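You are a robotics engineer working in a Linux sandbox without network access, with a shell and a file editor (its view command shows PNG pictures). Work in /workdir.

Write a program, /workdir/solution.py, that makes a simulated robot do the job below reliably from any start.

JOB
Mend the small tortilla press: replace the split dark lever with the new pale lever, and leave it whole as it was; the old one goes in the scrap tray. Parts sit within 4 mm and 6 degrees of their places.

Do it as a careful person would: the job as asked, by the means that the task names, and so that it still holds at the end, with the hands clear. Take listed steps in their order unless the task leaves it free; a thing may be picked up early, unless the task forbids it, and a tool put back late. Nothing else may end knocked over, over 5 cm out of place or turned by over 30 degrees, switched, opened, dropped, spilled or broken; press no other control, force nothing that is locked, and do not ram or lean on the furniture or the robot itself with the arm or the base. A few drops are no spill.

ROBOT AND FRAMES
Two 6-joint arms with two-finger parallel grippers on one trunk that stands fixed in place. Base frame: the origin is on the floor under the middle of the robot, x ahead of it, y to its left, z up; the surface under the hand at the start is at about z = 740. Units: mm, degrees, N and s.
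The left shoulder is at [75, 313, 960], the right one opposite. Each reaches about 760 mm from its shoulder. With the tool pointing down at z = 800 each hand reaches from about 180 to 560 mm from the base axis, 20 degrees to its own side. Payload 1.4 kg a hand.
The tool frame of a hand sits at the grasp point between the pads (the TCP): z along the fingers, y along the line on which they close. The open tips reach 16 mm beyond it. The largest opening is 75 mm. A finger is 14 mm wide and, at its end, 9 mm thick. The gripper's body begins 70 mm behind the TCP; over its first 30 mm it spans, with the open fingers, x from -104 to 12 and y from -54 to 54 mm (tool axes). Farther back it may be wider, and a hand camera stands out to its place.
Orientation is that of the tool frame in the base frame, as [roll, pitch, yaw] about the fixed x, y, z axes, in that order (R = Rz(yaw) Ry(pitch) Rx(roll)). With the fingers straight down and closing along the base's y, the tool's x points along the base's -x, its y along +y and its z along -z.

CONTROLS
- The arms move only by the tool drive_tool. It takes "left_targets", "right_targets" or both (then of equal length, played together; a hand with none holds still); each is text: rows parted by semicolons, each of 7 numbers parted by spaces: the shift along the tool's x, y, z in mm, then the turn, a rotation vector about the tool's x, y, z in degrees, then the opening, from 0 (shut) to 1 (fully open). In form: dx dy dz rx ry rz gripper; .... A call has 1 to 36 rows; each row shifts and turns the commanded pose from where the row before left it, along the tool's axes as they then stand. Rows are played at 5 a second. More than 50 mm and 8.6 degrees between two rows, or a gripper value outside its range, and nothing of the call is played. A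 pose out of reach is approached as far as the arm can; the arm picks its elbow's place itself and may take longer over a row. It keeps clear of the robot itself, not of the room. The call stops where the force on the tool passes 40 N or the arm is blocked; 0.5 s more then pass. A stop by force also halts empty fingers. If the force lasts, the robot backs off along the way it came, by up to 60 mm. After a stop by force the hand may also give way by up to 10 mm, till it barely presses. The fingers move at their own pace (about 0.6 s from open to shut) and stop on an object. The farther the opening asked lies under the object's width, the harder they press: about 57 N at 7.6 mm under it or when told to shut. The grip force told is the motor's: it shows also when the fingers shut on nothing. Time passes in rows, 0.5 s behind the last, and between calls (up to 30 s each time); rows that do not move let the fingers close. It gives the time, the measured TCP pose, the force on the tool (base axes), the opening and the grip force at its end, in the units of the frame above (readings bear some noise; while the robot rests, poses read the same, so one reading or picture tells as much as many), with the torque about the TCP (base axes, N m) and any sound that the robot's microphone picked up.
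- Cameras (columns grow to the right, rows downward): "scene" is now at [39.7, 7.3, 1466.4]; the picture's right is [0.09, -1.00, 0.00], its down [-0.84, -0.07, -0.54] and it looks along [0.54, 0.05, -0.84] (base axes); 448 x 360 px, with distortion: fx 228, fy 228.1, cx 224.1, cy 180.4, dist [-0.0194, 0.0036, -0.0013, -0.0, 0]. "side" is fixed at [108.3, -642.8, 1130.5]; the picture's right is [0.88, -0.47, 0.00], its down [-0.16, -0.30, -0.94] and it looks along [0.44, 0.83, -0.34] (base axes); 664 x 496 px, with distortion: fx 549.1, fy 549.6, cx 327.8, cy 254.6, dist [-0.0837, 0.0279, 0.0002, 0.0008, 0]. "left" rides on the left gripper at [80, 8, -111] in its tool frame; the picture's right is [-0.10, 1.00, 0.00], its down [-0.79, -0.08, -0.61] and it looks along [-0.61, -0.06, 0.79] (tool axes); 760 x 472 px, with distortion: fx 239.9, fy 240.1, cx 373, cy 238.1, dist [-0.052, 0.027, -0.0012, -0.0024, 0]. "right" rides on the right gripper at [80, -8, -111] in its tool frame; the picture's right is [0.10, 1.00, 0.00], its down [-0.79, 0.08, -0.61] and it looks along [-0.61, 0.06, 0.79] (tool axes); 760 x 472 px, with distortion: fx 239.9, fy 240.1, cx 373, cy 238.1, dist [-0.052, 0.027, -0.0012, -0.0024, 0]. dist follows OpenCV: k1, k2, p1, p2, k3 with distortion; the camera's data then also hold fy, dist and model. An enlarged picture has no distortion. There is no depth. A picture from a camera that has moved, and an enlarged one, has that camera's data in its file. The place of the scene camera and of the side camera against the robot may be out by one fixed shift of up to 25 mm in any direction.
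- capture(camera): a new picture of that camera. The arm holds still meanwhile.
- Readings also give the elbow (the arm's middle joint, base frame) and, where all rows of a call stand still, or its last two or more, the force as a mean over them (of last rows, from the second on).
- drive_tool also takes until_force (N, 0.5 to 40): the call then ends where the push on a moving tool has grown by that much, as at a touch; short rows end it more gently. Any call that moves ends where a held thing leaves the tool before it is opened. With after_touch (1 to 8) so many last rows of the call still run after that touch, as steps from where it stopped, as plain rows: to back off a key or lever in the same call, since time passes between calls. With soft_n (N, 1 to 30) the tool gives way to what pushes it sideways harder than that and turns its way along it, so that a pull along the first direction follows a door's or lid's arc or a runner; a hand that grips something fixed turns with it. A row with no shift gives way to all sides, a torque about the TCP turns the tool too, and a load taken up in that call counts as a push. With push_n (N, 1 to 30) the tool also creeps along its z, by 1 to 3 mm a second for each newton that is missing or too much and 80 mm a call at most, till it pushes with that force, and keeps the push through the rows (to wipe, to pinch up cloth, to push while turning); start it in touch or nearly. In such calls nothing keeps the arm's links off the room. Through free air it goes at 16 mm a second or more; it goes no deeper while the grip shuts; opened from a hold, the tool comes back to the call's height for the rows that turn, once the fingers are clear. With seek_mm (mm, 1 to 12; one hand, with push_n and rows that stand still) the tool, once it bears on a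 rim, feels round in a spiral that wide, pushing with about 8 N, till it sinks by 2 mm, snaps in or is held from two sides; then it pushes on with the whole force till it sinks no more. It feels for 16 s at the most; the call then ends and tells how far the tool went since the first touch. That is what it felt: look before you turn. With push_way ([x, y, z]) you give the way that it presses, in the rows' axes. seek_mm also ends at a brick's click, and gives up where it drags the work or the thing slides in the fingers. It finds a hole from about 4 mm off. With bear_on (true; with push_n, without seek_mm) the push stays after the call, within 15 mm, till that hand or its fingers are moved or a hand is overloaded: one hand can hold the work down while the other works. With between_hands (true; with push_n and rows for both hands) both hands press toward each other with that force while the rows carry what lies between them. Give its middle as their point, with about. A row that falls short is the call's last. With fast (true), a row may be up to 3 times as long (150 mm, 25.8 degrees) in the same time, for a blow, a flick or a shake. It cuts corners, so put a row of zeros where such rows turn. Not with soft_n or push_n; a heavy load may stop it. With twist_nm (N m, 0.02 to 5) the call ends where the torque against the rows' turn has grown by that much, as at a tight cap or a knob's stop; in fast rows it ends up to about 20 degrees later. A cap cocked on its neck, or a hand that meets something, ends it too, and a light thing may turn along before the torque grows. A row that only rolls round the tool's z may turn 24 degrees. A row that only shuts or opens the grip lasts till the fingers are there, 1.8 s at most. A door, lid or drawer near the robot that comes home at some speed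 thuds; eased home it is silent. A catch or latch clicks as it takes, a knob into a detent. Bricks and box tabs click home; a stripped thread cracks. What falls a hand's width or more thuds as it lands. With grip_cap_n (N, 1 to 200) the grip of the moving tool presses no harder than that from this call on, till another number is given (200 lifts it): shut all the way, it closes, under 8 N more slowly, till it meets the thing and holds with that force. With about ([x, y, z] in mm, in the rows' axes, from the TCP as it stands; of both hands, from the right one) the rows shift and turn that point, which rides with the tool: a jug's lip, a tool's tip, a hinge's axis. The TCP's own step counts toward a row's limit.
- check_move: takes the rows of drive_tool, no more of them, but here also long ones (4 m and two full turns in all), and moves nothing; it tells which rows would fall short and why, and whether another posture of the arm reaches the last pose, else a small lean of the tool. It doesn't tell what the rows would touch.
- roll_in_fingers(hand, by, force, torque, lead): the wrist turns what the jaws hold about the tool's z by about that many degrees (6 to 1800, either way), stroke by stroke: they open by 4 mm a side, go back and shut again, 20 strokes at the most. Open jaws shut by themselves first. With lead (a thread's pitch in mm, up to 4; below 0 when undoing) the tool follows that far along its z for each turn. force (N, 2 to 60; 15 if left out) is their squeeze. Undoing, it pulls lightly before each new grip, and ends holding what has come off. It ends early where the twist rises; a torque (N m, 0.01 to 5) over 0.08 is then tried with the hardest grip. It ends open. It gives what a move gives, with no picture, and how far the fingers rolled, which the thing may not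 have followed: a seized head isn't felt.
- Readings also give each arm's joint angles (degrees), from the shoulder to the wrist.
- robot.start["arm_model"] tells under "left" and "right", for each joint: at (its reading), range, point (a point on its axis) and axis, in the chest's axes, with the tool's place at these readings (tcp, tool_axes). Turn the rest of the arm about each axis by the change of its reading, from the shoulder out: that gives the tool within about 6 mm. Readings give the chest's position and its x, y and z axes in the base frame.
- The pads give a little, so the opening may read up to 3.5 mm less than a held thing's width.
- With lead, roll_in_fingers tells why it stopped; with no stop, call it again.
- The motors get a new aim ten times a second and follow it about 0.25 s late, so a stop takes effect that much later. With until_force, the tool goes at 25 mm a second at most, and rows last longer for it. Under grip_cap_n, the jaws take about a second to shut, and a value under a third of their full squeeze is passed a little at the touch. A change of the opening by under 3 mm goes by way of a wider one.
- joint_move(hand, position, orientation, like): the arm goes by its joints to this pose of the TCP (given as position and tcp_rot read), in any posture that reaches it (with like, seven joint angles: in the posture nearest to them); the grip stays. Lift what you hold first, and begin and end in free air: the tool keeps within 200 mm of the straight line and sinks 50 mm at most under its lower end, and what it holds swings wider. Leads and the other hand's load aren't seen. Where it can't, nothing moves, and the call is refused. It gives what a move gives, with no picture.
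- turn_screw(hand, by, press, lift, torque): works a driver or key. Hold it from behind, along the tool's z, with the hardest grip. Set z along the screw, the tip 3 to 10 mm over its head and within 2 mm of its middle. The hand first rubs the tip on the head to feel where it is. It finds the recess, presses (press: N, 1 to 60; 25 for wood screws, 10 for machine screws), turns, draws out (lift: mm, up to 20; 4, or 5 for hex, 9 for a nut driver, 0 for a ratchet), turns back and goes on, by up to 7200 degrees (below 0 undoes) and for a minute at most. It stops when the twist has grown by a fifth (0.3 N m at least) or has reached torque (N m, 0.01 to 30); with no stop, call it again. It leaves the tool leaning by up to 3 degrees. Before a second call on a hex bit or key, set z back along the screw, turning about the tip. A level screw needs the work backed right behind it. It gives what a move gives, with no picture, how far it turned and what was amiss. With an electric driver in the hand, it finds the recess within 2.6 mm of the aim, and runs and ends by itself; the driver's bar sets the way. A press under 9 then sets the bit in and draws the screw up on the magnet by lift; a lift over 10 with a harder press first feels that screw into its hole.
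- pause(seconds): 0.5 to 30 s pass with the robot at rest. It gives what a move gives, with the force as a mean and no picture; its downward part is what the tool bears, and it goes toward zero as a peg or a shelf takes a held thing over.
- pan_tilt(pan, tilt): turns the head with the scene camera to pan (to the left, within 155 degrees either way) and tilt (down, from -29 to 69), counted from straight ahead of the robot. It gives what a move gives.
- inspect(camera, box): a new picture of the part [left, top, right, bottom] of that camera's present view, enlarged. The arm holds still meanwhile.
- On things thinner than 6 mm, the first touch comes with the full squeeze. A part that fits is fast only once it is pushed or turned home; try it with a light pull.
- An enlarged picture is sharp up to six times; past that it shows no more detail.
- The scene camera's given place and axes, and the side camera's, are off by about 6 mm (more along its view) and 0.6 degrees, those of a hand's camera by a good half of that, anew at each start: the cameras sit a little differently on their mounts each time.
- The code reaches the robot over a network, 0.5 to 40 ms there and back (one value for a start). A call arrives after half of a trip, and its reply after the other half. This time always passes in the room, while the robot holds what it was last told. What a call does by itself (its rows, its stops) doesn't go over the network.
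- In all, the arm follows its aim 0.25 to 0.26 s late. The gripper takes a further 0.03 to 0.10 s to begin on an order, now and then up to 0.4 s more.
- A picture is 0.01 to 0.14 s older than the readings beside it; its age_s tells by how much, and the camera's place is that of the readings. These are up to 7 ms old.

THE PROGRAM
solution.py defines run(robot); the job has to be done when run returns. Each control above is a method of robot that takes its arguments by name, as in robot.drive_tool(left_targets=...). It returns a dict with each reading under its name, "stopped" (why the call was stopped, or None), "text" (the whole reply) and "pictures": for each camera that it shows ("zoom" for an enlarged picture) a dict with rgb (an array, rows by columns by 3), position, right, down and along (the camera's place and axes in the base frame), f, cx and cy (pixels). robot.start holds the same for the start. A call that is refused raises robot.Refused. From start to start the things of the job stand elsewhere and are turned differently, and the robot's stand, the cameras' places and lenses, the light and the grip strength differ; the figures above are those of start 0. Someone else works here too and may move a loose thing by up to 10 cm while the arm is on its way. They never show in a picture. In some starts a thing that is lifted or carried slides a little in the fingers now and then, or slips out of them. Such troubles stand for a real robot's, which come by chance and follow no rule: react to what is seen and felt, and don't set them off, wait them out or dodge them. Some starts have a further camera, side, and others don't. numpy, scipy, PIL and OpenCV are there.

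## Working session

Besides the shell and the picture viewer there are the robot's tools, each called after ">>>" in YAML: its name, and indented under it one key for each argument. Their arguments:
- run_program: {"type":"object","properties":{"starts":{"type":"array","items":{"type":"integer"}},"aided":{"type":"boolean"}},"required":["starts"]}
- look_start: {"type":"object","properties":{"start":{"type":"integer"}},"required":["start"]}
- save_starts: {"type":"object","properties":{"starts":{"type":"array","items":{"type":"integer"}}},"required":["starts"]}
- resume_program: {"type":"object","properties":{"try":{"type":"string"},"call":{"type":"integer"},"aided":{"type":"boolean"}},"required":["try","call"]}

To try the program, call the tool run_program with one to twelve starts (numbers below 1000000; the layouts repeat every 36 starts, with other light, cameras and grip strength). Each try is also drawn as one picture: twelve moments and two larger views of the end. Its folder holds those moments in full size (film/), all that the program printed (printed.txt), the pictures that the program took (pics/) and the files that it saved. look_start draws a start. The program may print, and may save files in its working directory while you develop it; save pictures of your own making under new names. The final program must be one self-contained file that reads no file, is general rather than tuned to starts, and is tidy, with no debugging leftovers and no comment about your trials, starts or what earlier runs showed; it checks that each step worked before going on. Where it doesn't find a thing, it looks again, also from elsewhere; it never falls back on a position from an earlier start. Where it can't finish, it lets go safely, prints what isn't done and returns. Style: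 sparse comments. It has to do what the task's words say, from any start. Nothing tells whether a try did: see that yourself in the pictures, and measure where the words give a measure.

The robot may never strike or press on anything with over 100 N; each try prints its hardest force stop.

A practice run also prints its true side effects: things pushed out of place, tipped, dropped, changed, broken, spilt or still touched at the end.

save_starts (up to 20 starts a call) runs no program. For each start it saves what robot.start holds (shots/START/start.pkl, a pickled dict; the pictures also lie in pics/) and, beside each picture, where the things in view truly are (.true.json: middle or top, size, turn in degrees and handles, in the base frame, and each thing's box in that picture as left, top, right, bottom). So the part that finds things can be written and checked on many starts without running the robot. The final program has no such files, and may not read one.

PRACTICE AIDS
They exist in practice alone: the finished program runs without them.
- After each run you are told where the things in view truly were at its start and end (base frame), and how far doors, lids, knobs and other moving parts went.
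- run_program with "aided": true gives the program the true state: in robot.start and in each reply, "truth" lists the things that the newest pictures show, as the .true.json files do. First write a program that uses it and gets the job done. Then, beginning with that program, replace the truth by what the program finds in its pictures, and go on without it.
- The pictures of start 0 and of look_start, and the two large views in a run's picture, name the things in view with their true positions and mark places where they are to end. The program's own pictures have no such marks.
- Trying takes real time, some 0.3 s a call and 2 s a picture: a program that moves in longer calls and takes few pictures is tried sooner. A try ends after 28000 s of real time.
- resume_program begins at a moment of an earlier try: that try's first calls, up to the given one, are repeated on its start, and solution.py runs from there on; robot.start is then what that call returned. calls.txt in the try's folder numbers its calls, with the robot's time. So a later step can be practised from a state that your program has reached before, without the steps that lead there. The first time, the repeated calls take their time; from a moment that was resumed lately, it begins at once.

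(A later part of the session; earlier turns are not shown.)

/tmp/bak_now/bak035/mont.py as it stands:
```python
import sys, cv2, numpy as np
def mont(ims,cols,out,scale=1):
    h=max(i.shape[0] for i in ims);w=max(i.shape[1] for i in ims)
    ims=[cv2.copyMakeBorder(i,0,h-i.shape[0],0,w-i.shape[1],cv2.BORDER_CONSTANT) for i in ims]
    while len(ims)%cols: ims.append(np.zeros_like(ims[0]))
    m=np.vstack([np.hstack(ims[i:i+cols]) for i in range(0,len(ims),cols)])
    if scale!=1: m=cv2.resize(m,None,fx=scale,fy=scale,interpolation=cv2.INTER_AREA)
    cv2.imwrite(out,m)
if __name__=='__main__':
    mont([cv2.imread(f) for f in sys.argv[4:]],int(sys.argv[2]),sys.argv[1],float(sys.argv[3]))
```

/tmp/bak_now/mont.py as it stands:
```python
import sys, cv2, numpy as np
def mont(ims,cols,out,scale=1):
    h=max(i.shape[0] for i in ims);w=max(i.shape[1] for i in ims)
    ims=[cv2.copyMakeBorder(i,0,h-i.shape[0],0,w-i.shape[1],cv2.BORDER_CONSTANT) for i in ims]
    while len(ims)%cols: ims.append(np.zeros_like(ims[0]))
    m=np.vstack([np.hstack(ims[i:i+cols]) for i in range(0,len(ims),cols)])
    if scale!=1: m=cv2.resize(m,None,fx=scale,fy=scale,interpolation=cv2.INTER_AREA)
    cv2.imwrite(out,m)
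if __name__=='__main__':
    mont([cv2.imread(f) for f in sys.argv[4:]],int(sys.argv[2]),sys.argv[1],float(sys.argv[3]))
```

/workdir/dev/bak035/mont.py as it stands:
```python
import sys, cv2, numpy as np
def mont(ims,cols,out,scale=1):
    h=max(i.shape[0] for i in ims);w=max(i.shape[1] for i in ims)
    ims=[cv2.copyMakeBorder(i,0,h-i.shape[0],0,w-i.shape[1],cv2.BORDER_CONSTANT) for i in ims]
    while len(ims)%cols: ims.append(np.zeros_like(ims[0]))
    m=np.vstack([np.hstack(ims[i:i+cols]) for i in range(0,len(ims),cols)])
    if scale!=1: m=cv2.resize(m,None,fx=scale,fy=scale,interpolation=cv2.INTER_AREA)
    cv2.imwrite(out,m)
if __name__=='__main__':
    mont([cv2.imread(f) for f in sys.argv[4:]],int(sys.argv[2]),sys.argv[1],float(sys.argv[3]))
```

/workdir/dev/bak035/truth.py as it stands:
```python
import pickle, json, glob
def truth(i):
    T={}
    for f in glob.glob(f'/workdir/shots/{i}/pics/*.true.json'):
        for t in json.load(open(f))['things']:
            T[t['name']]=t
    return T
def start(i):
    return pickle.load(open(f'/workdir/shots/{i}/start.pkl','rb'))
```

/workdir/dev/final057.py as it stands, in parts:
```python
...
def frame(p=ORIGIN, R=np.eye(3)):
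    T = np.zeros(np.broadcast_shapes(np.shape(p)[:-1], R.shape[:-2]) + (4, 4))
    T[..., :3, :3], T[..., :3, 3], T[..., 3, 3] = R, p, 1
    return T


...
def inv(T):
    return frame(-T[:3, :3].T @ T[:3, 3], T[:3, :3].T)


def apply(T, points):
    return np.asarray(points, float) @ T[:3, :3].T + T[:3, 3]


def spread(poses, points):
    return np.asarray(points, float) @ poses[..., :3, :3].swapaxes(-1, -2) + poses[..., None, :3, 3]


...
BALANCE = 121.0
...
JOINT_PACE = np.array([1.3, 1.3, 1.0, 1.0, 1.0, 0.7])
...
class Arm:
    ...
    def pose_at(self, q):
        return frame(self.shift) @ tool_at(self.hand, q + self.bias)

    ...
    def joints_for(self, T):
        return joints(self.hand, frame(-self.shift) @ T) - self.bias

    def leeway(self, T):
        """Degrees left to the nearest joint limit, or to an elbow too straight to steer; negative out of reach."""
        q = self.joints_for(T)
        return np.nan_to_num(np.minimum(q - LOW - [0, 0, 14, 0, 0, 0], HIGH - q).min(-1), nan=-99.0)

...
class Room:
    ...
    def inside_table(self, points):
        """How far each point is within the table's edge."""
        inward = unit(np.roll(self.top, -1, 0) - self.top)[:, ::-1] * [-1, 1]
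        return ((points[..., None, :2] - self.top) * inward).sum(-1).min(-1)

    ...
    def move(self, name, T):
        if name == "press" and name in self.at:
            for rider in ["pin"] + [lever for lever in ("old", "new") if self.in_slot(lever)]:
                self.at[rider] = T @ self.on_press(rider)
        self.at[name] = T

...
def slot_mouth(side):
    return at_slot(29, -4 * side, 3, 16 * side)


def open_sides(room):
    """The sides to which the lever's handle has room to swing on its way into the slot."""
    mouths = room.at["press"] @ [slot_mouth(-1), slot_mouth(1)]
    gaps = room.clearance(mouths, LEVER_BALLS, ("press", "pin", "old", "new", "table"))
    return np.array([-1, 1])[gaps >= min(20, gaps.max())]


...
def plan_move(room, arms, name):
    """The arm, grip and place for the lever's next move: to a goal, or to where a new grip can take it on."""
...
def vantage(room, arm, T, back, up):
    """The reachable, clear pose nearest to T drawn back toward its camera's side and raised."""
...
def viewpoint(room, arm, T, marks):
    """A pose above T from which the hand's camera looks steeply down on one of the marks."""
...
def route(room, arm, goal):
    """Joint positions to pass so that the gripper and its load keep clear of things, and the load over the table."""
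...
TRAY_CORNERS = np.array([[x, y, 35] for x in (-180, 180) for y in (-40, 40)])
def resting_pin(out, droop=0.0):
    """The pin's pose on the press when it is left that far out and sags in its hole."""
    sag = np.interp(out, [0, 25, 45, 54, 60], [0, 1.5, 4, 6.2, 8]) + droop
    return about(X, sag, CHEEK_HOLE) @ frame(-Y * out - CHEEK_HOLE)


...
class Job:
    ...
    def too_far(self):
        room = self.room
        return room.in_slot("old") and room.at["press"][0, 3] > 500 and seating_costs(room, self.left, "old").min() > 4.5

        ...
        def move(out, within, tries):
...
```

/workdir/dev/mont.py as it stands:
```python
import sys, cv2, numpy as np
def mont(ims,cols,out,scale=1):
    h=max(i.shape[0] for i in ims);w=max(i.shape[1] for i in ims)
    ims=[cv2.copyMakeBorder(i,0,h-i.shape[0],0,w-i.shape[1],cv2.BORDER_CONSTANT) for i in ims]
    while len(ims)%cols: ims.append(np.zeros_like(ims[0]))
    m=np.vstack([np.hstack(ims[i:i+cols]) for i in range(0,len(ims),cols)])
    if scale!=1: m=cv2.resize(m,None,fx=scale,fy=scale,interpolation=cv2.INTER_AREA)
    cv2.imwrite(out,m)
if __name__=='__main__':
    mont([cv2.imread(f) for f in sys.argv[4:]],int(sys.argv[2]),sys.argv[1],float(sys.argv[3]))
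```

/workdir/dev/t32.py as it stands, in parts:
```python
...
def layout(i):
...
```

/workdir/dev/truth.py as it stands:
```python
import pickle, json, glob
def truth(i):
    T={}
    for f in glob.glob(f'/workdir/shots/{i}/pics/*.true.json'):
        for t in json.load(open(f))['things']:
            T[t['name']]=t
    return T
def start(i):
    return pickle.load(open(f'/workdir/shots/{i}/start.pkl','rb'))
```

View /workdir/runs/057_start255/film.png

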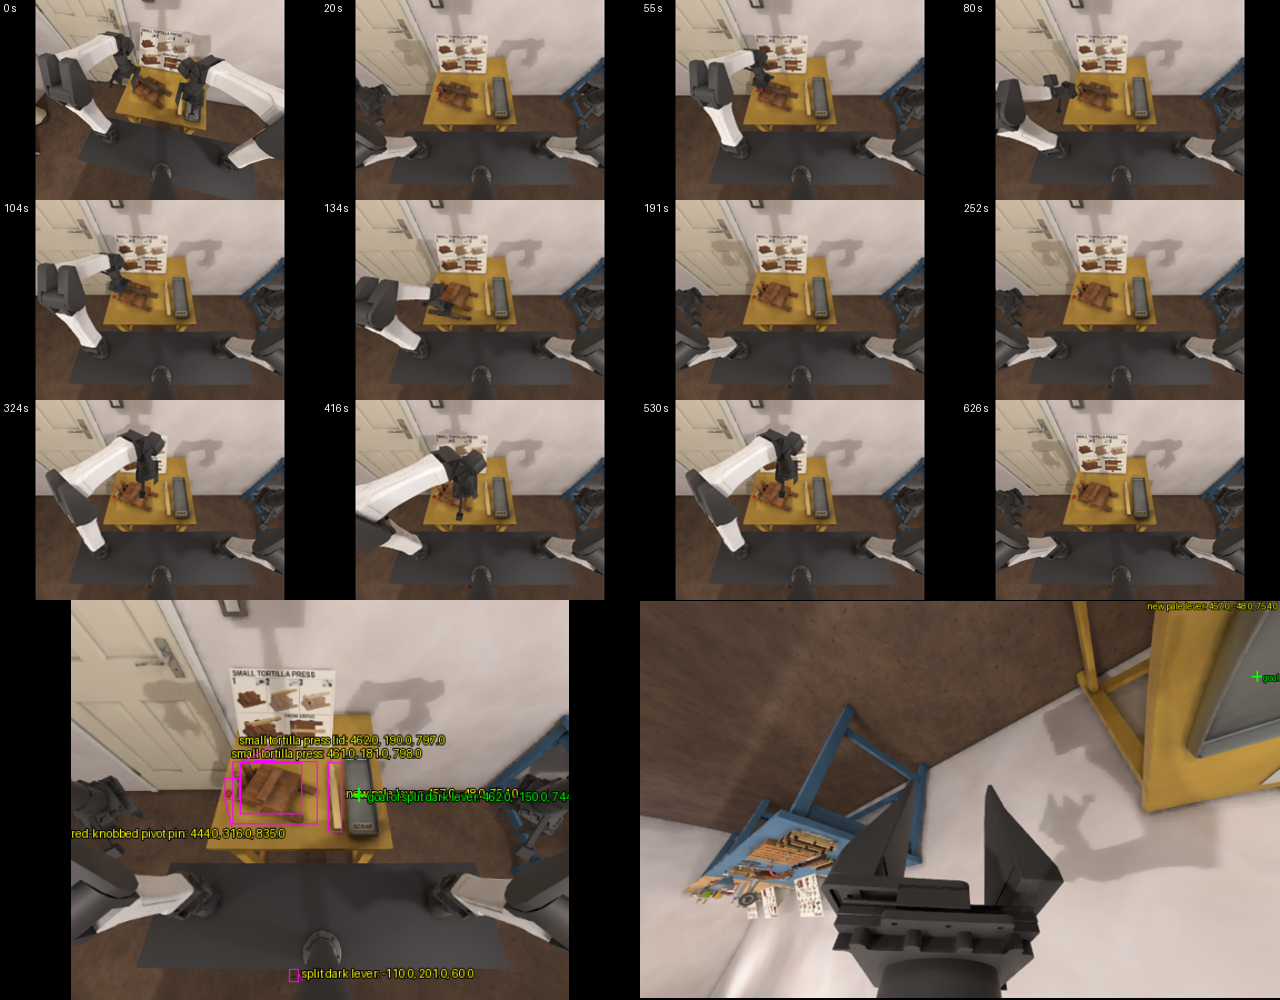

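```bash
cd /workdir/runs/057_start255; ls; ls pics | head -80; cut -c1-220 calls.txt | sed -n 45,95p; cat /workdir/dev/pv.py
```

```text
calls.txt
film
film.png
pics
printed.txt
solution.py
000_left.json
000_left.png
000_right.json
000_right.png
000_scene.json
000_scene.png
000_side.json
000_side.png
008_scene.json
008_scene.png
009_zoom.json
009_zoom.png
010_zoom.json
010_zoom.png
012_zoom.json
012_zoom.png
016_zoom.json
016_zoom.png
017_right.json
017_right.png
023_zoom.json
023_zoom.png
024_left.json
024_left.png
028_left.json
028_left.png
032_left.json
032_left.png
037_left.json
037_left.png
044_left.json
044_left.png
048_left.json
048_left.png
059_left.json
059_left.png
067_left.json
067_left.png
071_left.json
071_left.png
074_left.json
074_left.png
083_left.json
083_left.png
086_left.json
086_left.png
098_right.json
098_right.png
101_right.json
101_right.png
109_right.json
109_right.png
121_zoom.json
121_zoom.png
122_zoom.json
122_zoom.png
125_right.json
125_right.png
130_zoom.json
130_zoom.png
131_zoom.json
131_zoom.png
134_left.json
134_left.png
139_zoom.json
139_zoom.png
140_zoom.json
140_zoom.png
143_right.json
143_right.png
145_zoom.json
145_zoom.png
149_left.json
149_left.png
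152_left.json
152_left.png
159_zoom.json
159_zoom.png
160_zoom.json
160_zoom.png
45 93.0 s drive_tool
46 93.1 s capture
47 95.1 s drive_tool
48 96.4 s drive_tool
49 98.4 s drive_tool
50 104.3 s drive_tool
51 105.0 s drive_tool
52 105.0 s capture
53 112.2 s drive_tool
54 112.9 s drive_tool
55 112.9 s capture
56 116.8 s drive_tool
57 117.5 s drive_tool
58 117.5 s capture
59 119.4 s drive_tool
60 121.1 s drive_tool
61 122.3 s drive_tool
62 123.0 s drive_tool
63 124.3 s drive_tool
64 126.9 s drive_tool
65 126.9 s capture
66 133.6 s drive_tool
67 133.7 s capture
68 136.6 s drive_tool
69 137.3 s drive_tool
70 138.6 s drive_tool
71 140.0 s drive_tool
72 141.9 s drive_tool
73 147.7 s drive_tool
74 156.0 s drive_tool
75 156.7 s drive_tool
76 157.5 s drive_tool
77 157.5 s capture
78 162.7 s drive_tool
79 163.4 s drive_tool
80 163.5 s capture
81 165.4 s drive_tool
82 167.2 s drive_tool
83 168.3 s drive_tool
84 169.1 s drive_tool
85 170.4 s drive_tool
86 172.9 s drive_tool
87 173.0 s capture
88 176.2 s drive_tool
89 177.0 s joint_move
90 177.7 s joint_move
91 178.5 s drive_tool
92 179.2 s drive_tool
93 180.7 s drive_tool
94 182.7 s drive_tool
95 190.8 s drive_tool
import sys,glob,cv2,numpy as np
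from mont import mont
d=glob.glob('/workdir/runs/%03d_start%s'%(int(sys.argv[3]),sys.argv[4]))[0]
ims=[]
for n in sys.argv[5].split(','):
    f=glob.glob(d+'/pics/%03d_*.png'%int(n))[0]
    im=cv2.resize(cv2.imread(f),(760,472));cv2.putText(im,f.split('/')[-1][:-4],(5,30),0,1,(0,255,0),2);ims.append(im)
mont(ims,int(sys.argv[1]),'/tmp/m.png',float(sys.argv[2]))
```

```bash
cd /workdir/dev; python3 pv.py 2 0.85 57 255 86,98,101,109; ls /workdir/runs/057_start255/film; cat /workdir/runs/057_start255/pics/109_right.json; cat /workdir/runs/057_start255/pics/101_right.json
```

```text
00_0s.png
01_20s.png
02_55s.png
03_80s.png
04_104s.png
05_134s.png
06_191s.png
07_252s.png
08_324s.png
09_416s.png
10_530s.png
11_626s.png
{"position": [299.0, 104.1, 857.8], "right": [-0.9977, 0.0078, -0.0674], "down": [-0.0574, 0.4332, 0.8995], "along": [0.0362, 0.9012, -0.4317], "f": 239.9, "cx": 373.0, "cy": 238.1, "fy": 240.1, "dist": [-0.052, 0.027, -0.0012, -0.0024, 0], "model": "radial", "age_s": 0.028}{"position": [300.2, 108.1, 850.8], "right": [-0.9968, 0.0092, -0.0791], "down": [-0.0682, 0.4143, 0.9076], "along": [0.0411, 0.9101, -0.4124], "f": 239.9, "cx": 373.0, "cy": 238.1, "fy": 240.1, "dist": [-0.052, 0.027, -0.0012, -0.0024, 0], "model": "radial", "age_s": 0.038}
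```

View /tmp/m.png

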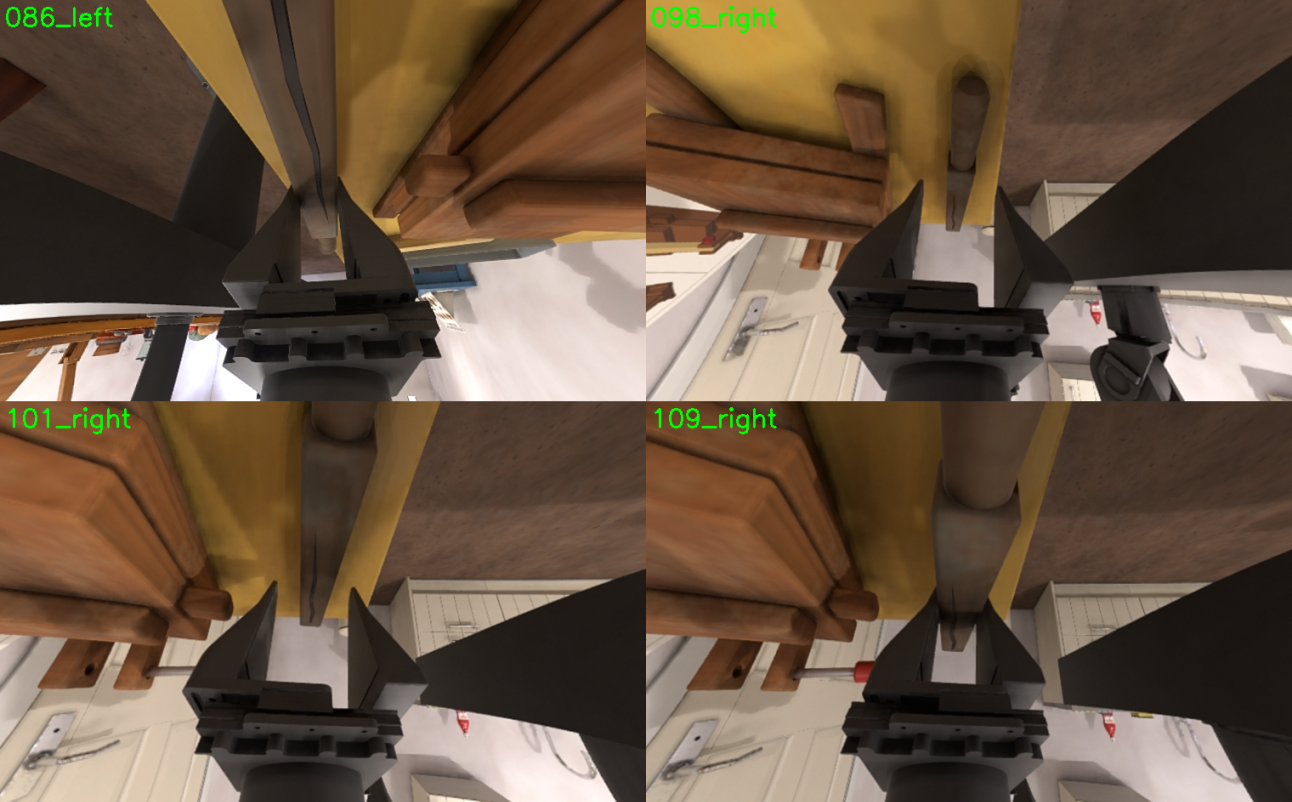

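```bash
cd /workdir/dev; cat t37.py; echo ------; cat t48.py; echo ------; cat dbg.py; echo -----; cat t56.py
```

```text
from job import *
import pickle,sys,glob
np.set_printoptions(precision=2, suppress=True, linewidth=200)
M=pickle.load(open(glob.glob(f'/workdir/runs/{int(sys.argv[1]):03d}_start{sys.argv[2]}')[0]+'/moves.pkl','rb'))
for m in M:
    if float(sys.argv[3])<=m['t']<=float(sys.argv[4]):
        print(round(m['t']),m['hand'][0],len(m['aims']),'w%.0f'%m['w'],tool_at(m['hand'],m['q1'])[:3,3].round(1),'q',m['q1'].round(1),'lag',(m['aims'][-1]-m['q1']) if len(m['aims']) else '')
------
from rv import *
import glob,re,sys
from t32 import Fake
from truth import start
run,st,n=map(int,sys.argv[1:4])
j=Job(Fake(start(st%36)));m=j.room
v,_=load(run,1,st);m.find_table(v)
v,d=load(run,n,st);m.at=dict(d['at'])
b=[np.array(re.findall(r'-?\d+\.\d*',l.split('bias')[1]),float) for l in open(f'/workdir/runs/{run:03d}_start{st}/log.txt') if ' bias ' in l]
for a,x in zip((j.right,j.left),b):
    a.bias[3:]=x[:3];a.shift=x[3:]
for name in ('old','new','old','new'):
    try: a,g,pl,fin=plan_move(m,j.arms,name)
    except Trouble as e: print(e);continue
    print(name,a.hand,g[0,3],180*(g[0,0]>0),round(np.degrees(np.arccos(-g[2,2]))),s6(m.at[name]),'->',s6(pl),fin,'gape',gape(m,m.at[name]@g),'gap',m.clearance(m.at[name]@g,gripper_balls(SNUG),(name,'table')))
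    m.at[name]=pl
------
from job import *
import pickle, sys
np.set_printoptions(precision=1, suppress=True, linewidth=200)
COL={'table':(0,200,230),'new':(200,255,255),'old':(40,40,40),'press':(30,70,140),'tray':(150,150,150),'pin':(0,0,255),'leaflet':(255,200,200)}
def six(T): return np.r_[T[:3,3],turn_of(T)]
def flat(x,y,z,a): return about(Z,a,(x,y,z))
def s6(T): return ' '.join('%.1f'%v for v in six(T))
class D: moves=[]; n=0; view=None; im=None; log=[]; depth=0; time=0; calls=0; job=None; truth={}
def log(*a):
    D.log.append('%5.0f %3d '%(D.time,D.calls)+'  '*D.depth+' '.join(str(x) for x in a))
def flush():
    if D.view is not None: cv2.imwrite('d%03d.jpg'%D.n,D.im,[1,88])
    pickle.dump(D.moves,open('moves.pkl','wb'))
    open('log.txt','w').write('\n'.join(D.log)+'\n')
_locate=locate
def locate(view,name,T,offsets,doubt,others,count=2,centre=None):
    R,q=_locate(view,name,T,offsets,doubt,others,count,centre)
    if view is not D.view:
        flush();D.view=view;D.n+=1;D.im=view.rgb[:,:,::-1].copy()
        D.im[view.hidden>0]=D.im[view.hidden>0]*0.8+np.array([40,0,0])
        cv2.putText(D.im,str(D.n),(4,22),0,0.8,(0,0,255),2)
        pickle.dump(dict(png=cv2.imencode('.png',view.rgb)[1],f=view.focus[0],fy=view.focus[1],cx=view.centre[0],cy=view.centre[1],dist=view.dist,pose=view.pose,hidden=np.packbits(view.hidden>0),name=name,T=T,truth=dict(D.truth),others=dict(others),at=dict(D.job.room.at),tc=[a.table_colour for a in D.job.arms]+[D.job.room.table_colour]),open('d%03d.pkl'%D.n,'wb'))
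    m=colour_match(view,name,R[None])[0]
    if count>1 or q+m>1.3 and view.pose[2,3]<1300:
        p=view.contour(name,R,others)[0]
        for u in view.project(p): cv2.circle(D.im,tuple(np.round(u*8).astype(int)),7,{'press':(0,255,0),'pin':(255,255,0),'tray':(0,255,255)}.get(name,(255,0,255)),-1,cv2.LINE_AA,3)
        log('#%d'%D.n,name,'q%.2f c%.2f'%(q,m),'d',s6(inv(T)@R))
    return R,q
def traced(cls,name,post=None):
    f=getattr(cls,name)
    def g(self,*a,**k):
        if not post: log(name,*[x.hand if isinstance(x,Arm) else x for x in a if isinstance(x,(Arm,str,list))])
        D.depth+=1
        try: r=f(self,*a,**k)
        except Exception as e:
            if not getattr(e,'told',0): log('!!',name,repr(e));print('t%d'%D.time,name,end=' ');e.told=1
            raise
        finally: D.depth-=1
        if post: post(self,r,*a)
        return r
    setattr(cls,name,g)
for n in 'pull_closer survey calibrate check_pivot drag shove grasp_knob slide_pin let_go draw_pin drive_pin grasp lift lay hand_over set_down scrap seat align move_lever release recover'.split():
    if hasattr(Job,n): traced(Job,n)
def true_fork():
    t=D.truth
    if 'small tortilla press' not in t: return ''
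    P=flat(*t['small tortilla press']['centre'][:2],838,t['small tortilla press']['yaw'])@frame((-120,0,0));o='TRUE'
    if 'red-knobbed pivot pin' in t: o+=' pin %s'%(apply(inv(P),t['red-knobbed pivot pin']['centre'])+[0,8.5,0])[1:]
    if 'new pale lever' in t and t['new pale lever']['centre'][2]>800: o+=' new %.1f'%(apply(inv(P),t['new pale lever']['centre'])[0]-135.5)
    return o
def _fork(j,r,arm,*a):
    m=j.room;log('fork out %.1f'%j.pin_out(),*[n+' %.1f'%m.on_press(n)[0,3] for n in ('old','new') if m.in_slot(n)],true_fork())
traced(Job,'see_pin',_fork)
traced(Job,'see_load',lambda j,r,arm,v:log('hold',inv(arm.hold)[:3,3],'pitch %.1f'%np.degrees(np.arccos(-arm.hold[2,2])),'w',arm.width,'on press',s6(inv(j.room.at['press'])@arm.pose@arm.hold)))
traced(Job,'bring',lambda j,r,*a:log('bring'))
traced(Arm,'settle',lambda a,r,T,*x:log('settle %.1f'%a.miss(T),(inv(T)@a.pose)[:3,3],'F',D.reply[a.hand+'_ft_force']))
traced(Arm,'fingers',lambda a,r,o:log('fingers',o,a.width,D.reply[a.hand+'_gripper_force']))
traced(Arm,'learn_mount',lambda a,r:log('mount',a.mount[:3,3]))
traced(Arm,'learn_pose',lambda a,r,T:log('bias',a.bias[3:],a.shift) if a not in D.job.calibrated else 0)
def _hunt(m,r,view,name,*a):
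    log('hunt',name,apply(r,BODIES[name].middle),'%.1f'%heading(r[:,0]),[(t['centre'],t['yaw']) for k,t in D.truth.items() if k=={'press':'small tortilla press','old':'split dark lever','new':'new pale lever','tray':'scrap tray'}[name]])
    for u in view.project(view.contour(name,r,{})[0]): cv2.circle(D.im,tuple(np.round(u*8).astype(int)),6,(255,0,0),-1,cv2.LINE_AA,3)
traced(Room,'hunt',_hunt);traced(Job,'glance')
_plan=plan_move
def plan_move(room,arms,name):
    r=_plan(room,arms,name);g=r[1]
    log('plan',r[0].hand,'x',g[0,3],'tw',180*(g[0,0]>0),'p',round(np.degrees(np.arccos(-g[2,2]))),'from',room.at[name][:3,3],round(heading(room.at[name][:,0])),'to',r[2][:3,3],round(heading(r[2][:,0])),r[3])
    return r
_send=Arm.send
def send(self,aims,hold=0,**o):
    q0=self.q.copy();a0=joints(self.hand,self.aim)
    try: _send(self,aims,hold,**o)
    finally: D.moves.append(dict(hand=self.hand,q0=q0,a0=a0,aims=np.array(aims),hold=hold,q1=self.q.copy(),goal=getattr(self,'goal',None),load=self.load,t=D.time,w=self.width,drag=self.drag.copy()));self.goal=None
Arm.send=send
_follow=Arm.follow
def follow(self,path,*a,**o): self.goal=np.array(path[-1]);_follow(self,path,*a,**o)
Arm.follow=follow
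class Spy:
    def __init__(s,robot): s.r=robot
    def __getattr__(s,k):
        v=getattr(s.r,k)
        if not callable(v) or k=='Refused': return v
        def g(**a):
            r=v(**a);D.calls+=1;D.time=r.get('time',D.time)
            if 'left_position' in r: D.reply=r
            for t in r.get('truth',()): D.truth[t['name']]=t
            if r.get('stopped'): log('STOPPED',r['stopped'],r['text'][:300].replace('\n',' / '))
            for key in r:
                if 'sound' in key or 'heard' in key or 'micro' in key: log('SOUND',key,r[key])
            return r
        return g
_init=Job.__init__
def _i(self,robot):
    for h in ('left','right'):
        if h not in robot.start['pictures']: robot.start['pictures'][h]=robot.capture(camera=h)['pictures'][h]
    D.job=self;_init(self,robot)
    if robot.start['time']>5:
        for a in self.arms: a.anchor(robot.start)
_hole=hole_on_top
def hole_on_top(view,T):
    cross = np.array([X, Y, -X, -Y])
    spots = grid((16, 1), (5, 1), 0, 0, 0, 0)[:, None, :3] + Z * 14 + np.vstack([2 * cross, 9 * cross])
    pixels = view.project(apply(T, spots))
    light = view.sample(view.tones, pixels)[..., 2]
    r=_hole(view,T);log('hole %.3f'%((light[:, 4:].min(1) - light[:, :4].mean(1)) * view.shows(pixels).all(1)).max(),r)
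    if view.pose[2,3]>1300: cv2.imwrite('hole%d.jpg'%D.time,view.rgb[:,:,::-1])
    return r
Job.__init__=_i
_run=run
def run(robot):
    try: _run(Spy(robot))
    except Exception as e:
        import traceback;t=traceback.extract_tb(e.__traceback__);print('FAILED',repr(e),[f.name+':%d'%f.lineno for f in t if f.name not in('g','run')][-4:])
    finally: flush()
-----
from t32 import *
import sys,time
from multiprocessing import Pool
def one(i):
    j=layout(i);m=j.room
    if j.too_far(): m.move('press',frame(-26*m.at['press'][:3,1])@m.at['press'])
    m.at['pin']=m.at['press']@resting_pin(56)
    g=np.random.default_rng(i);out=[];new0=m.at['new']
    for k in range(int(sys.argv[1])):
        name=sys.argv[2]
        m.at['new']=new0;m.at['old']=m.at['tray']@frame(Z*18)@frame(-LEVER.middle)
        if name=='old':
            P,c=free_places(m,'old');base=P[np.argmin(c+P[:,0,3]/30+g.random(len(c))*3)]
        else: base=new0
        for _ in range(200):
            a=g.uniform(0,6.28);r=g.uniform(55,100)
            T=frame((r*np.cos(a),r*np.sin(a),0))@nudge(base,LEVER.middle,np.r_[0,0,0,0,0,g.uniform(-12,12)])
            if m.clearance(T,LEVER_BALLS,(name,'table'))>-1 and m.inside_table(apply(T,LEVER_SPINE[[3,9]])).min()>15: break
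        else: continue
        if name=='new' and m.clearance(T,LEVER_BALLS,(name,'table'))>25: continue
        m.at[name]=T;s=''
        for n in range(5):
            try: a,h,pl,kind=plan_move(m,j.arms,name)
            except Trouble: s+='X';break
            s+={'shove':'S','drag':'D','relay':'r'}.get(kind,'.')
            if kind=='shove':
                w=np.abs(SHOVES[:,0]-h).sum((1,2))+np.abs(SHOVES[:,1]-pl).sum((1,2));m.at[name]=m.at[name]@SHOVES[w.argmin(),2]
            elif kind in('drag','relay'): m.at[name]=pl
            else: break
        out.append((i,name,s,T))
    return out
if __name__=='__main__':
    print(len(SHOVES));t=time.time()
    R=sum(Pool(2).map(one,[i for i in range(36) if i!=30]),[]);pickle.dump(R,open('/tmp/sh.pkl','wb'))
    from collections import Counter
    print(Counter((r[1],r[2]) for r in R),time.time()-t)
    for r in R:
        if 'X' in r[2] or 'S' in r[2] or '.' not in r[2]: print(r[0],r[1],r[2],apply(r[3],LEVER.middle).round(),round(heading(r[3][:,0])))
```

```bash
cd /workdir/dev; cat t32.py; echo ----; cat e12.py; echo ----; cd ../runs; for d in 05[56]_* 04[0-7]_*; do [ -f $d/log.txt ] && echo "$d $(grep ' plan ' $d/log.txt | awk '{printf "%s:%s:%s:%s ", substr($4,1,1),$6,$10,$NF}')"; done | tail -100
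```

```text
from rv import *
import glob,re,os
from truth import start
class Fake:
    def __init__(s,st): s.start=st
    def pan_tilt(s,**k): pass
def layout(i):
    f=f'/tmp/lay{i}.pkl'
    d=sorted(glob.glob(f'/workdir/runs/02[3-7]_start{i}'))[-1];run=int(d.split('/')[-1][:3])
    j=Job(Fake(start(i)));m=j.room
    if not os.path.exists(f):
        v,dd=load(run,1,i);m.find_table(v);m.look=lambda *a:v;m.survey(None);pickle.dump((m.at,m.top),open(f,'wb'))
    m.at,m.top=pickle.load(open(f,'rb'))
    b=[np.array(re.findall(r'-?\d+\.\d*',l.split('bias')[1]),float) for l in open(d+'/log.txt') if ' bias ' in l]
    for a,x in zip((j.right,j.left),b):
        a.bias[3:]=x[:3];a.shift=x[3:]
        a.q=a.joints_for(grip((330,BASE[a.hand][1]*.3,900),0,12));a.origin=(a.pose-tool_at(a.hand,a.q))[:3,3]
    m.at['robot']=frame(np.mean([a.origin for a in j.arms],0))
    return j
if __name__=='__main__':
  import sys
  for i in list(map(int,sys.argv[1:])) or [i for i in range(36) if i!=30]:
    j=layout(i);m=j.room;o=f'{i} x{m.at["press"][0,3]:.0f} c{seating_costs(m,j.left,"old").min():.1f}'
    if j.too_far(): m.move('press',frame(-26*m.at['press'][:3,1])@m.at['press']);o+=f' pull c{seating_costs(m,j.left,"old").min():.1f}'
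    m.at['pin']=m.at['press']@resting_pin(56)
    m.on_side=bool(os.environ.get('SIDE'))
    for name in ('old','new'):
        for k in range(4):
            try: a,g,pl,fin=plan_move(m,j.arms,name)[:4]
            except Trouble as e: o+=' X';break
            el=min(a.joints_for(frame(Z*z)@T@g)[2] for z in (0,40) for T in (m.at[name],pl))
            o+=f' |{name[0]} {a.hand[0]}{g[0,3]:.0f}/{180*(g[0,0]>0)}/{np.degrees(np.arccos(-g[2,2])):.0f}'+('' if fin in('scrap','seat') else ' '+fin[0])+(f' e{el:.0f}' if el<45 else '')
            if m.on_side and fin=='turn':
                T=leaned(a,pl)@g;o+=f' at {apply(pl,X*121).round()} h{heading(pl[:,0]):.0f} lee {a.leeway(T):.0f} gap {clearance(m,a,T,gripper_balls(SNUG),("new","table")):.0f} q {a.joints_for(T).round()}'
            m.at[name]=pl
            if fin not in('relay','drag'): break
    print(o,flush=True)
----
from dbg import *
_send2=Arm.send
D.plan=None
def _send3(self,aims,hold=0,**o):
    if D.plan is None:
        g=np.random.default_rng(int(abs(self.robot.start['left_ft_force'][0]*1e3+self.robot.start['right_position'][1]*1e2+self.lens['f']*1e4))+SEED)
        D.plan=[int(g.choice([1,1,2,3])),int(g.integers(7,30))];D.carry=0;D.rows=0;D.was=None
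    if self.load and D.was is not self: D.carry+=1;D.rows=0;D.was=self
    if not self.load and D.was is self: D.was=None
    if self.load and D.plan[0] and D.carry>=D.plan[0] and len(aims)>3:
        k=D.plan[1]-D.rows
        if k<len(aims)-1:
            k=max(k,0);D.plan[0]=0;rows=[]
            for i,q in enumerate(aims[:k+3]):
                T=tool_at(self.hand,np.clip(q,LOW,HIGH));whole=inv(self.aim)@T
                for left in range(int(max(norm(whole[:3,3])/45,norm(turn_of(whole))/8))+1,0,-1):
                    step=inv(self.aim)@T;r=np.round(np.r_[step[:3,3],turn_of(step)]/left,3)
                    self.aim=self.aim@frame(r[:3],turn(r[3:]));rows.append((*r,0.5*(i>=k)))
            for i in range(0,len(rows),36): self.note(self.robot.drive_tool(**{self.hand+'_targets':';'.join(' '.join('%.3f'%v for v in r) for r in rows[i:i+36])}))
            self.opening=37.5
            print('DROP',self.load,D.carry,k+D.rows,self.pose[:3,3].round());log('DROP',self.load,self.pose[:3,3])
            raise Trouble('drop')
        D.rows+=len(aims)
    return _send2(self,aims,hold,**o)
Arm.send=_send3
SEED=0
----
055_start221 l:120.0:30:relay r:62.0:45:scrap r:120.0:17:relay l:62.0:30:seat 
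055_start222 l:120.0:24:relay r:120.0:24:scrap l:62.0:24:seat l:62.0:24:seat 
055_start223 r:120.0:24:scrap r:120.0:17:relay l:62.0:24:seat 
055_start224 l:120.0:24:relay r:120.0:24:scrap r:120.0:24:relay l:62.0:24:seat 
055_start225 r:160.0:40:scrap r:120.0:17:relay l:62.0:24:seat 
055_start226 l:120.0:24:relay r:120.0:24:scrap l:62.0:24:seat 
055_start227 l:120.0:24:relay r:120.0:24:scrap r:120.0:17:relay l:62.0:17:seat 
055_start228 r:120.0:24:scrap r:62.0:24:seat r:62.0:24:seat 
055_start229 l:120.0:30:relay r:120.0:24:scrap r:120.0:17:relay l:62.0:24:seat 
055_start230 r:120.0:24:scrap l:62.0:35:seat 
055_start231 l:120.0:24:relay r:120.0:24:scrap l:62.0:10:seat 
055_start232 l:80.0:30:scrap r:120.0:24:relay l:62.0:17:seat 
056_start233 l:62.0:24:relay r:80.0:24:scrap l:62.0:24:seat 
056_start234 l:120.0:24:relay r:120.0:30:scrap r:120.0:30:scrap r:120.0:24:relay l:62.0:24:seat l:62.0:17:seat 
056_start235 r:120.0:30:scrap r:120.0:24:relay l:62.0:24:seat 
056_start236 r:160.0:30:scrap l:120.0:17:relay l:62.0:17:seat 
056_start237 l:120.0:24:relay r:120.0:24:scrap l:62.0:24:seat l:62.0:24:seat 
056_start238 r:160.0:24:scrap r:120.0:10:relay l:62.0:24:seat 
056_start239 l:62.0:30:scrap l:62.0:24:seat 
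056_start240 l:120.0:17:relay r:120.0:24:scrap l:190.0:15:drag r:120.0:30:scrap r:120.0:17:relay l:62.0:24:seat 
056_start241 l:62.0:45:scrap l:62.0:24:seat 
056_start242 r:120.0:24:scrap r:120.0:17:relay l:62.0:17:seat l:62.0:17:seat 
056_start243 l:120.0:24:relay r:120.0:24:scrap l:62.0:24:seat 
056_start244 l:120.0:24:relay r:120.0:24:scrap r:120.0:17:relay l:62.0:24:seat r:120.0:17:relay l:62.0:24:seat 
040_start108 r:160.0:35:scrap r:120.0:17:relay l:62.0:17:seat 
040_start109 l:120.0:24:relay r:120.0:24:scrap l:62.0:30:seat l:62.0:24:seat 
040_start110 r:120.0:24:scrap r:120.0:10:relay l:62.0:17:seat l:62.0:10:seat 
040_start111 l:120.0:24:relay r:120.0:24:scrap r:120.0:24:scrap l:62.0:17:seat 
040_start112 r:120.0:35:scrap l:62.0:0:seat 
040_start113 l:160.0:30:relay r:120.0:24:scrap r:120.0:17:relay l:62.0:30:seat 
040_start114 l:120.0:24:relay l:120.0:24:relay r:120.0:24:scrap l:62.0:24:seat 
040_start115 r:120.0:24:scrap r:120.0:17:relay l:62.0:30:seat 
040_start116 l:120.0:24:relay r:120.0:24:scrap r:120.0:17:relay l:62.0:24:seat 
040_start117 l:120.0:24:relay r:120.0:24:scrap r:62.0:35:scrap l:160.0:10:relay r:120.0:24:scrap r:120.0:17:scrap r:120.0:24:scrap r:120.0:17:relay l:62.0:24:seat 
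040_start118 l:120.0:24:relay r:120.0:24:scrap l:62.0:24:seat 
040_start119 l:120.0:17:relay r:120.0:24:scrap r:120.0:17:relay l:62.0:24:seat 
041_start120 r:120.0:24:scrap r:62.0:24:seat 
041_start121 l:120.0:30:relay r:120.0:24:scrap r:120.0:17:relay l:62.0:24:seat 
041_start122 r:120.0:24:scrap l:62.0:35:seat 
041_start123 l:120.0:24:relay r:120.0:24:scrap l:62.0:10:seat 
041_start124 l:80.0:30:scrap r:120.0:24:relay l:62.0:17:seat l:62.0:17:seat 
041_start125 l:62.0:0:relay r:80.0:17:scrap l:62.0:24:seat 
041_start126 l:120.0:24:relay r:120.0:30:scrap r:120.0:24:scrap l:62.0:0:relay r:120.0:24:scrap r:120.0:24:relay l:62.0:24:seat l:62.0:24:seat l:62.0:24:seat 
041_start127 r:120.0:30:scrap l:62.0:0:seat 
041_start128 r:160.0:30:scrap l:120.0:17:relay l:120.0:17:relay l:62.0:17:seat l:62.0:24:seat l:62.0:17:seat l:62.0:30:seat l:62.0:17:seat 
041_start129 l:120.0:24:relay r:120.0:24:scrap l:62.0:24:seat 
041_start130 r:160.0:24:scrap r:120.0:10:relay l:62.0:30:seat 
041_start131 l:62.0:30:scrap l:62.0:24:seat l:62.0:24:seat 
042_start132 l:120.0:17:relay r:120.0:24:scrap r:120.0:24:scrap r:120.0:24:scrap r:120.0:17:relay l:62.0:30:seat 
042_start133 l:120.0:17:relay r:120.0:30:scrap l:62.0:24:seat 
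042_start134 r:120.0:24:scrap r:120.0:17:relay l:62.0:10:seat 
042_start135 l:120.0:24:relay r:120.0:24:scrap l:120.0:17:relay l:120.0:17:relay l:120.0:24:relay l:120.0:30:relay r:120.0:24:scrap l:62.0:24:seat 
042_start136 l:120.0:24:relay r:120.0:24:scrap r:120.0:17:relay l:62.0:24:seat 
042_start137 l:62.0:35:scrap l:62.0:24:seat 
042_start138 l:62.0:35:scrap l:62.0:24:seat 
042_start139 l:120.0:24:relay r:120.0:24:scrap l:62.0:24:seat 
042_start140 l:120.0:30:relay r:120.0:24:scrap l:62.0:30:seat 
042_start141 l:120.0:17:relay r:120.0:24:scrap l:62.0:24:seat 
042_start142 r:120.0:24:scrap r:120.0:17:relay l:62.0:24:seat l:120.0:24:relay l:62.0:24:seat 
042_start143 r:120.0:24:scrap r:120.0:17:relay l:62.0:17:seat 
043_start144 r:160.0:35:scrap r:160.0:17:turn r:160.0:17:turn l:160.0:17:turn r:160.0:17:turn l:62.0:10:seat 
043_start149 l:62.0:24:relay r:62.0:35:scrap r:160.0:24:turn l:62.0:17:turn r:120.0:17:relay l:62.0:30:seat 
043_start153 l:120.0:24:relay r:120.0:24:scrap r:160.0:24:turn l:62.0:17:turn l:62.0:40:seat 
043_start163 r:120.0:30:scrap l:160.0:17:turn r:160.0:17:turn l:62.0:24:seat l:62.0:17:seat 
043_start166 r:160.0:24:scrap r:160.0:17:turn r:160.0:17:turn r:160.0:17:turn l:120.0:24:relay l:62.0:24:seat 
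043_start174 l:62.0:30:scrap l:160.0:17:turn l:160.0:17:turn l:62.0:24:seat 
045_start182 r:120.0:24:scrap r:120.0:10:relay l:62.0:17:seat 
045_start183 l:120.0:24:relay r:120.0:24:scrap l:62.0:17:seat 
045_start189 l:120.0:24:relay r:120.0:24:scrap r:120.0:17:relay l:62.0:24:seat l:62.0:35:seat 
046_start192 r:120.0:24:scrap r:62.0:24:seat 
046_start193 l:120.0:30:relay r:120.0:24:scrap l:160.0:10:relay r:120.0:24:scrap r:120.0:17:relay l:62.0:24:seat 
046_start194 r:120.0:24:scrap l:62.0:35:seat 
046_start195 l:120.0:24:relay r:120.0:24:scrap l:62.0:10:seat 
046_start196 l:62.0:30:scrap l:120.0:30:relay l:62.0:17:seat 
046_start197 l:62.0:0:relay r:80.0:24:scrap r:62.0:40:scrap r:62.0:35:scrap l:62.0:17:seat 
046_start198 l:120.0:24:relay r:120.0:24:scrap r:120.0:17:relay l:62.0:24:seat 
046_start199 r:120.0:30:scrap r:120.0:24:relay l:62.0:24:seat 
046_start200 r:160.0:30:scrap l:120.0:17:relay l:62.0:17:seat 
046_start201 l:120.0:24:relay r:120.0:24:scrap l:62.0:24:seat r:160.0:17:turn l:62.0:17:seat 
046_start202 r:160.0:24:scrap r:120.0:17:relay l:62.0:30:seat 
046_start203 l:62.0:30:scrap l:62.0:24:seat 
047_start204 l:120.0:17:relay r:120.0:24:scrap 
047_start205 l:62.0:40:scrap l:62.0:24:seat 
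047_start206 r:120.0:24:scrap r:120.0:17:relay l:62.0:17:seat 
047_start207 l:120.0:24:relay r:120.0:24:scrap l:62.0:24:seat 
047_start208 r:160.0:40:scrap r:120.0:17:relay l:62.0:30:seat 
047_start209 l:62.0:35:scrap l:62.0:24:seat 
047_start210 l:62.0:35:scrap l:62.0:24:seat 
047_start211 l:120.0:17:relay r:120.0:24:scrap l:62.0:24:seat 
047_start212 r:160.0:35:scrap l:62.0:30:seat 
047_start213 l:120.0:17:relay r:120.0:24:scrap l:62.0:24:seat 
047_start214 r:120.0:24:scrap r:120.0:17:relay r:120.0:17:relay l:62.0:30:seat l:62.0:24:seat 
047_start215 r:120.0:24:scrap r:120.0:17:relay l:62.0:17:seat 
```

```bash
cd /workdir/dev; cat > t58.py <<'E'
from t32 import *
import sys
from multiprocessing import Pool
def path(m,a,goal):
    c=route(m,a,goal);q=np.concatenate([np.linspace(p,n,12) for p,n in zip([a.q,*c],c)])
    P=a.pose_at(q)@a.hold;B=spread(P,[X*BALANCE])[:,0];w=np.r_[0,np.abs(np.diff(q,axis=0)*JOINT_PACE).max(1)]/4*0.2
    a.q=q[-1];return B,w
def one(i):
    j=layout(i);m=j.room;o=f'{i:2d} front {m.top[:,0].min():.0f}';H=0
    if j.too_far(): m.move('press',frame(-26*m.at['press'][:3,1])@m.at['press'])
    m.at['pin']=m.at['press']@resting_pin(56)
    for name in ('old','new'):
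        for k in range(4):
            a,g,pl,fin=plan_move(m,j.arms,name)
            T=m.at.pop(name);a.load=name;a.hold=inv(g);a.width=28;a.q=a.joints_for(frame(Z*40)@T@g)
            if fin=='scrap': goals=[viewpoint(m,a,pl@g,apply(m.at['tray'],TRAY_CORNERS)),frame(Z*40)@pl@g]
            elif fin=='seat':
                side=max(open_sides(m),key=lambda s:a.leeway(m.at['press']@slot_mouth(s)@g));goals=[vantage(m,a,m.at['press']@slot_mouth(side)@g,25,50)]
            else: goals=[frame(Z*40)@pl@g]
            B,w=map(np.concatenate,zip(*[path(m,a,G) for G in goals]))
            d=m.inside_table(B);h=B[:,2]-754
            haz=(w*np.clip(1-d/(30+0.35*h),0,1)).sum()+2*sum(np.clip(1-m.inside_table(apply(Q,X*BALANCE))/45,0,1) for Q in (T,pl));H+=haz
            o+=f' |{name[0]}{a.hand[0]}{g[0,3]:.0f}{fin[:2]} m{m.inside_table(apply(pl,X*BALANCE)):.0f} min{d.min():.0f} top{h.max():.0f} t{w.sum():.1f} H{haz:.1f}'
            a.load=None;m.at[name]=pl
            if fin not in('relay','drag'): break
    return o,H
if __name__=='__main__':
    R=Pool(2).map(one,list(map(int,sys.argv[1:])) or [i for i in range(36) if i!=30])
    for o,H in R: print(o)
    print(sum(H for o,H in R))
E
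time python3 t58.py
```

```text
 0 front 235 |or160sc m92 min52 top194 t6.6 H0.0 |nr120re m50 min50 top111 t3.3 H0.1 |nl62se m214 min50 top167 t4.0 H0.0
 1 front 280 |ol120re m35 min35 top194 t4.0 H0.8 |or120sc m95 min35 top160 t6.0 H1.0 |nl62se m237 min208 top167 t2.4 H0.0
 2 front 180 |or120sc m96 min96 top154 t6.5 H0.0 |nr120re m180 min123 top42 t1.1 H0.0 |nl62se m140 min153 top167 t6.2 H0.0
 3 front 230 |ol120re m55 min55 top194 t4.2 H0.0 |or120sc m94 min35 top160 t6.6 H0.5 |nl62se m217 min193 top167 t5.1 H0.0
 4 front 210 |or160sc m96 min96 top194 t8.5 H0.0 |nl62se m180 min134 top167 t5.4 H0.0
 5 front 330 |ol120re m50 min50 top194 t4.6 H0.4 |or62sc m97 min50 top160 t6.2 H0.0 |nr120re m120 min120 top42 t1.7 H0.0 |nl62se m192 min120 top167 t2.6 H0.0
 6 front 290 |ol120re m40 min40 top194 t3.4 H0.4 |or120sc m96 min40 top110 t5.4 H0.5 |nl62se m197 min223 top167 t4.2 H0.0
 7 front 195 |or120sc m93 min91 top154 t4.6 H0.0 |nr120re m45 min45 top160 t4.0 H0.4 |nl62se m195 min30 top160 t5.6 H2.0
 8 front 275 |ol62sc m123 min123 top154 t5.2 H0.0 |nr120re m115 min80 top160 t6.6 H0.0 |nl62se m158 min115 top167 t3.0 H0.0
 9 front 280 |ol120re m35 min35 top194 t3.8 H0.9 |or120sc m95 min35 top160 t6.2 H1.0 |nr120re m125 min125 top42 t1.8 H0.0 |nl62se m206 min125 top167 t3.6 H0.0
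10 front 275 |ol120re m40 min40 top194 t4.7 H0.6 |or120sc m94 min17 top160 t6.3 H1.0 |nl62se m190 min189 top167 t2.8 H0.0
11 front 265 |ol120re m35 min35 top154 t2.6 H0.8 |or120sc m95 min35 top110 t5.6 H0.8 |nr120re m155 min155 top42 t1.8 H0.0 |nl62se m203 min155 top167 t2.8 H0.0
12 front 185 |or120sc m99 min97 top194 t5.3 H0.0 |nr62se m174 min135 top137 t2.1 H0.0
13 front 270 |ol120re m45 min45 top194 t4.0 H0.2 |or120sc m96 min45 top160 t6.6 H0.4 |nr120re m90 min52 top160 t4.5 H0.2 |nl62se m201 min90 top167 t3.2 H0.0
14 front 180 |or120sc m93 min91 top194 t5.8 H0.0 |nl62se m236 min207 top167 t3.4 H0.0
15 front 285 |ol120re m45 min45 top154 t6.3 H0.4 |or120sc m96 min45 top110 t5.2 H0.2 |nl62se m194 min196 top137 t4.9 H0.0
16 front 225 |ol62sc m98 min96 top194 t7.0 H0.0 |nr120re m165 min165 top42 t2.2 H0.0 |nl62se m173 min130 top137 t2.7 H0.0
17 front 285 |ol62re m45 min20 top244 t6.5 H2.4 |or80sc m95 min14 top160 t4.7 H0.8 |nl62se m186 min175 top167 t3.3 H0.0
18 front 280 |ol120re m50 min50 top244 t5.8 H0.2 |or120sc m92 min27 top160 t6.8 H0.7 |nr120re m140 min140 top42 t1.7 H0.0 |nl62se m240 min140 top167 t3.7 H0.0
19 front 180 |or120sc m93 min84 top194 t9.5 H0.0 |nl62se m192 min56 top167 t2.4 H0.0
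20 front 190 |or160sc m96 min96 top194 t8.2 H0.0 |nl120re m185 min185 top40 t1.3 H0.0 |nl62se m155 min101 top151 t6.5 H0.0
21 front 230 |ol120re m40 min40 top194 t4.6 H0.8 |or120sc m94 min20 top160 t7.0 H1.0 |nl62se m214 min204 top167 t2.9 H0.0
22 front 320 |or160sc m94 min53 top194 t5.7 H0.0 |nr120re m55 min28 top160 t4.8 H0.6 |nl62se m212 min46 top167 t6.2 H1.3
23 front 245 |ol62sc m96 min95 top154 t6.9 H0.0 |nl62se m196 min181 top167 t4.3 H0.0
24 front 295 |ol120re m65 min65 top194 t4.2 H0.0 |or120sc m99 min39 top110 t6.2 H0.2 |nr120re m170 min170 top40 t0.7 H0.0 |nl62se m174 min170 top137 t2.2 H0.0
25 front 285 |ol62sc m97 min96 top194 t5.8 H0.0 |nl62se m207 min157 top167 t2.9 H0.0
26 front 210 |or120sc m101 min101 top194 t5.7 H0.0 |nr120re m270 min190 top43 t2.0 H0.0 |nl62se m197 min109 top171 t6.6 H0.0
27 front 245 |ol120re m115 min115 top194 t4.2 H0.0 |or120sc m95 min53 top110 t6.3 H0.0 |nl62se m180 min187 top167 t4.1 H0.0
28 front 290 |ol120re m40 min40 top154 t2.5 H0.5 |or120sc m97 min40 top110 t6.0 H0.5 |nr120re m130 min130 top42 t1.8 H0.0 |nl62se m187 min130 top167 t3.0 H0.0
29 front 230 |ol62sc m99 min97 top154 t5.5 H0.0 |nl62se m193 min182 top167 t3.4 H0.0
31 front 235 |ol120re m80 min80 top194 t4.2 H0.0 |or120sc m95 min54 top160 t6.5 H0.1 |nl62se m182 min185 top167 t3.8 H0.0
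32 front 240 |or160sc m97 min58 top194 t6.9 H0.0 |nl62se m208 min188 top167 t4.8 H0.0
33 front 205 |ol120re m35 min35 top244 t3.7 H0.9 |or120sc m97 min35 top110 t5.4 H0.8 |nl62se m204 min215 top167 t3.6 H0.0
34 front 195 |or120sc m94 min91 top194 t5.8 H0.0 |nr120re m195 min180 top40 t0.4 H0.0 |nl62se m226 min195 top167 t3.7 H0.0
35 front 200 |or120sc m95 min95 top154 t8.5 H0.0 |nl62se m161 min136 top167 t4.2 H0.0
23.27351057076446
real	2m9.881s
user	3m28.261s
sys	0m17.466s
```

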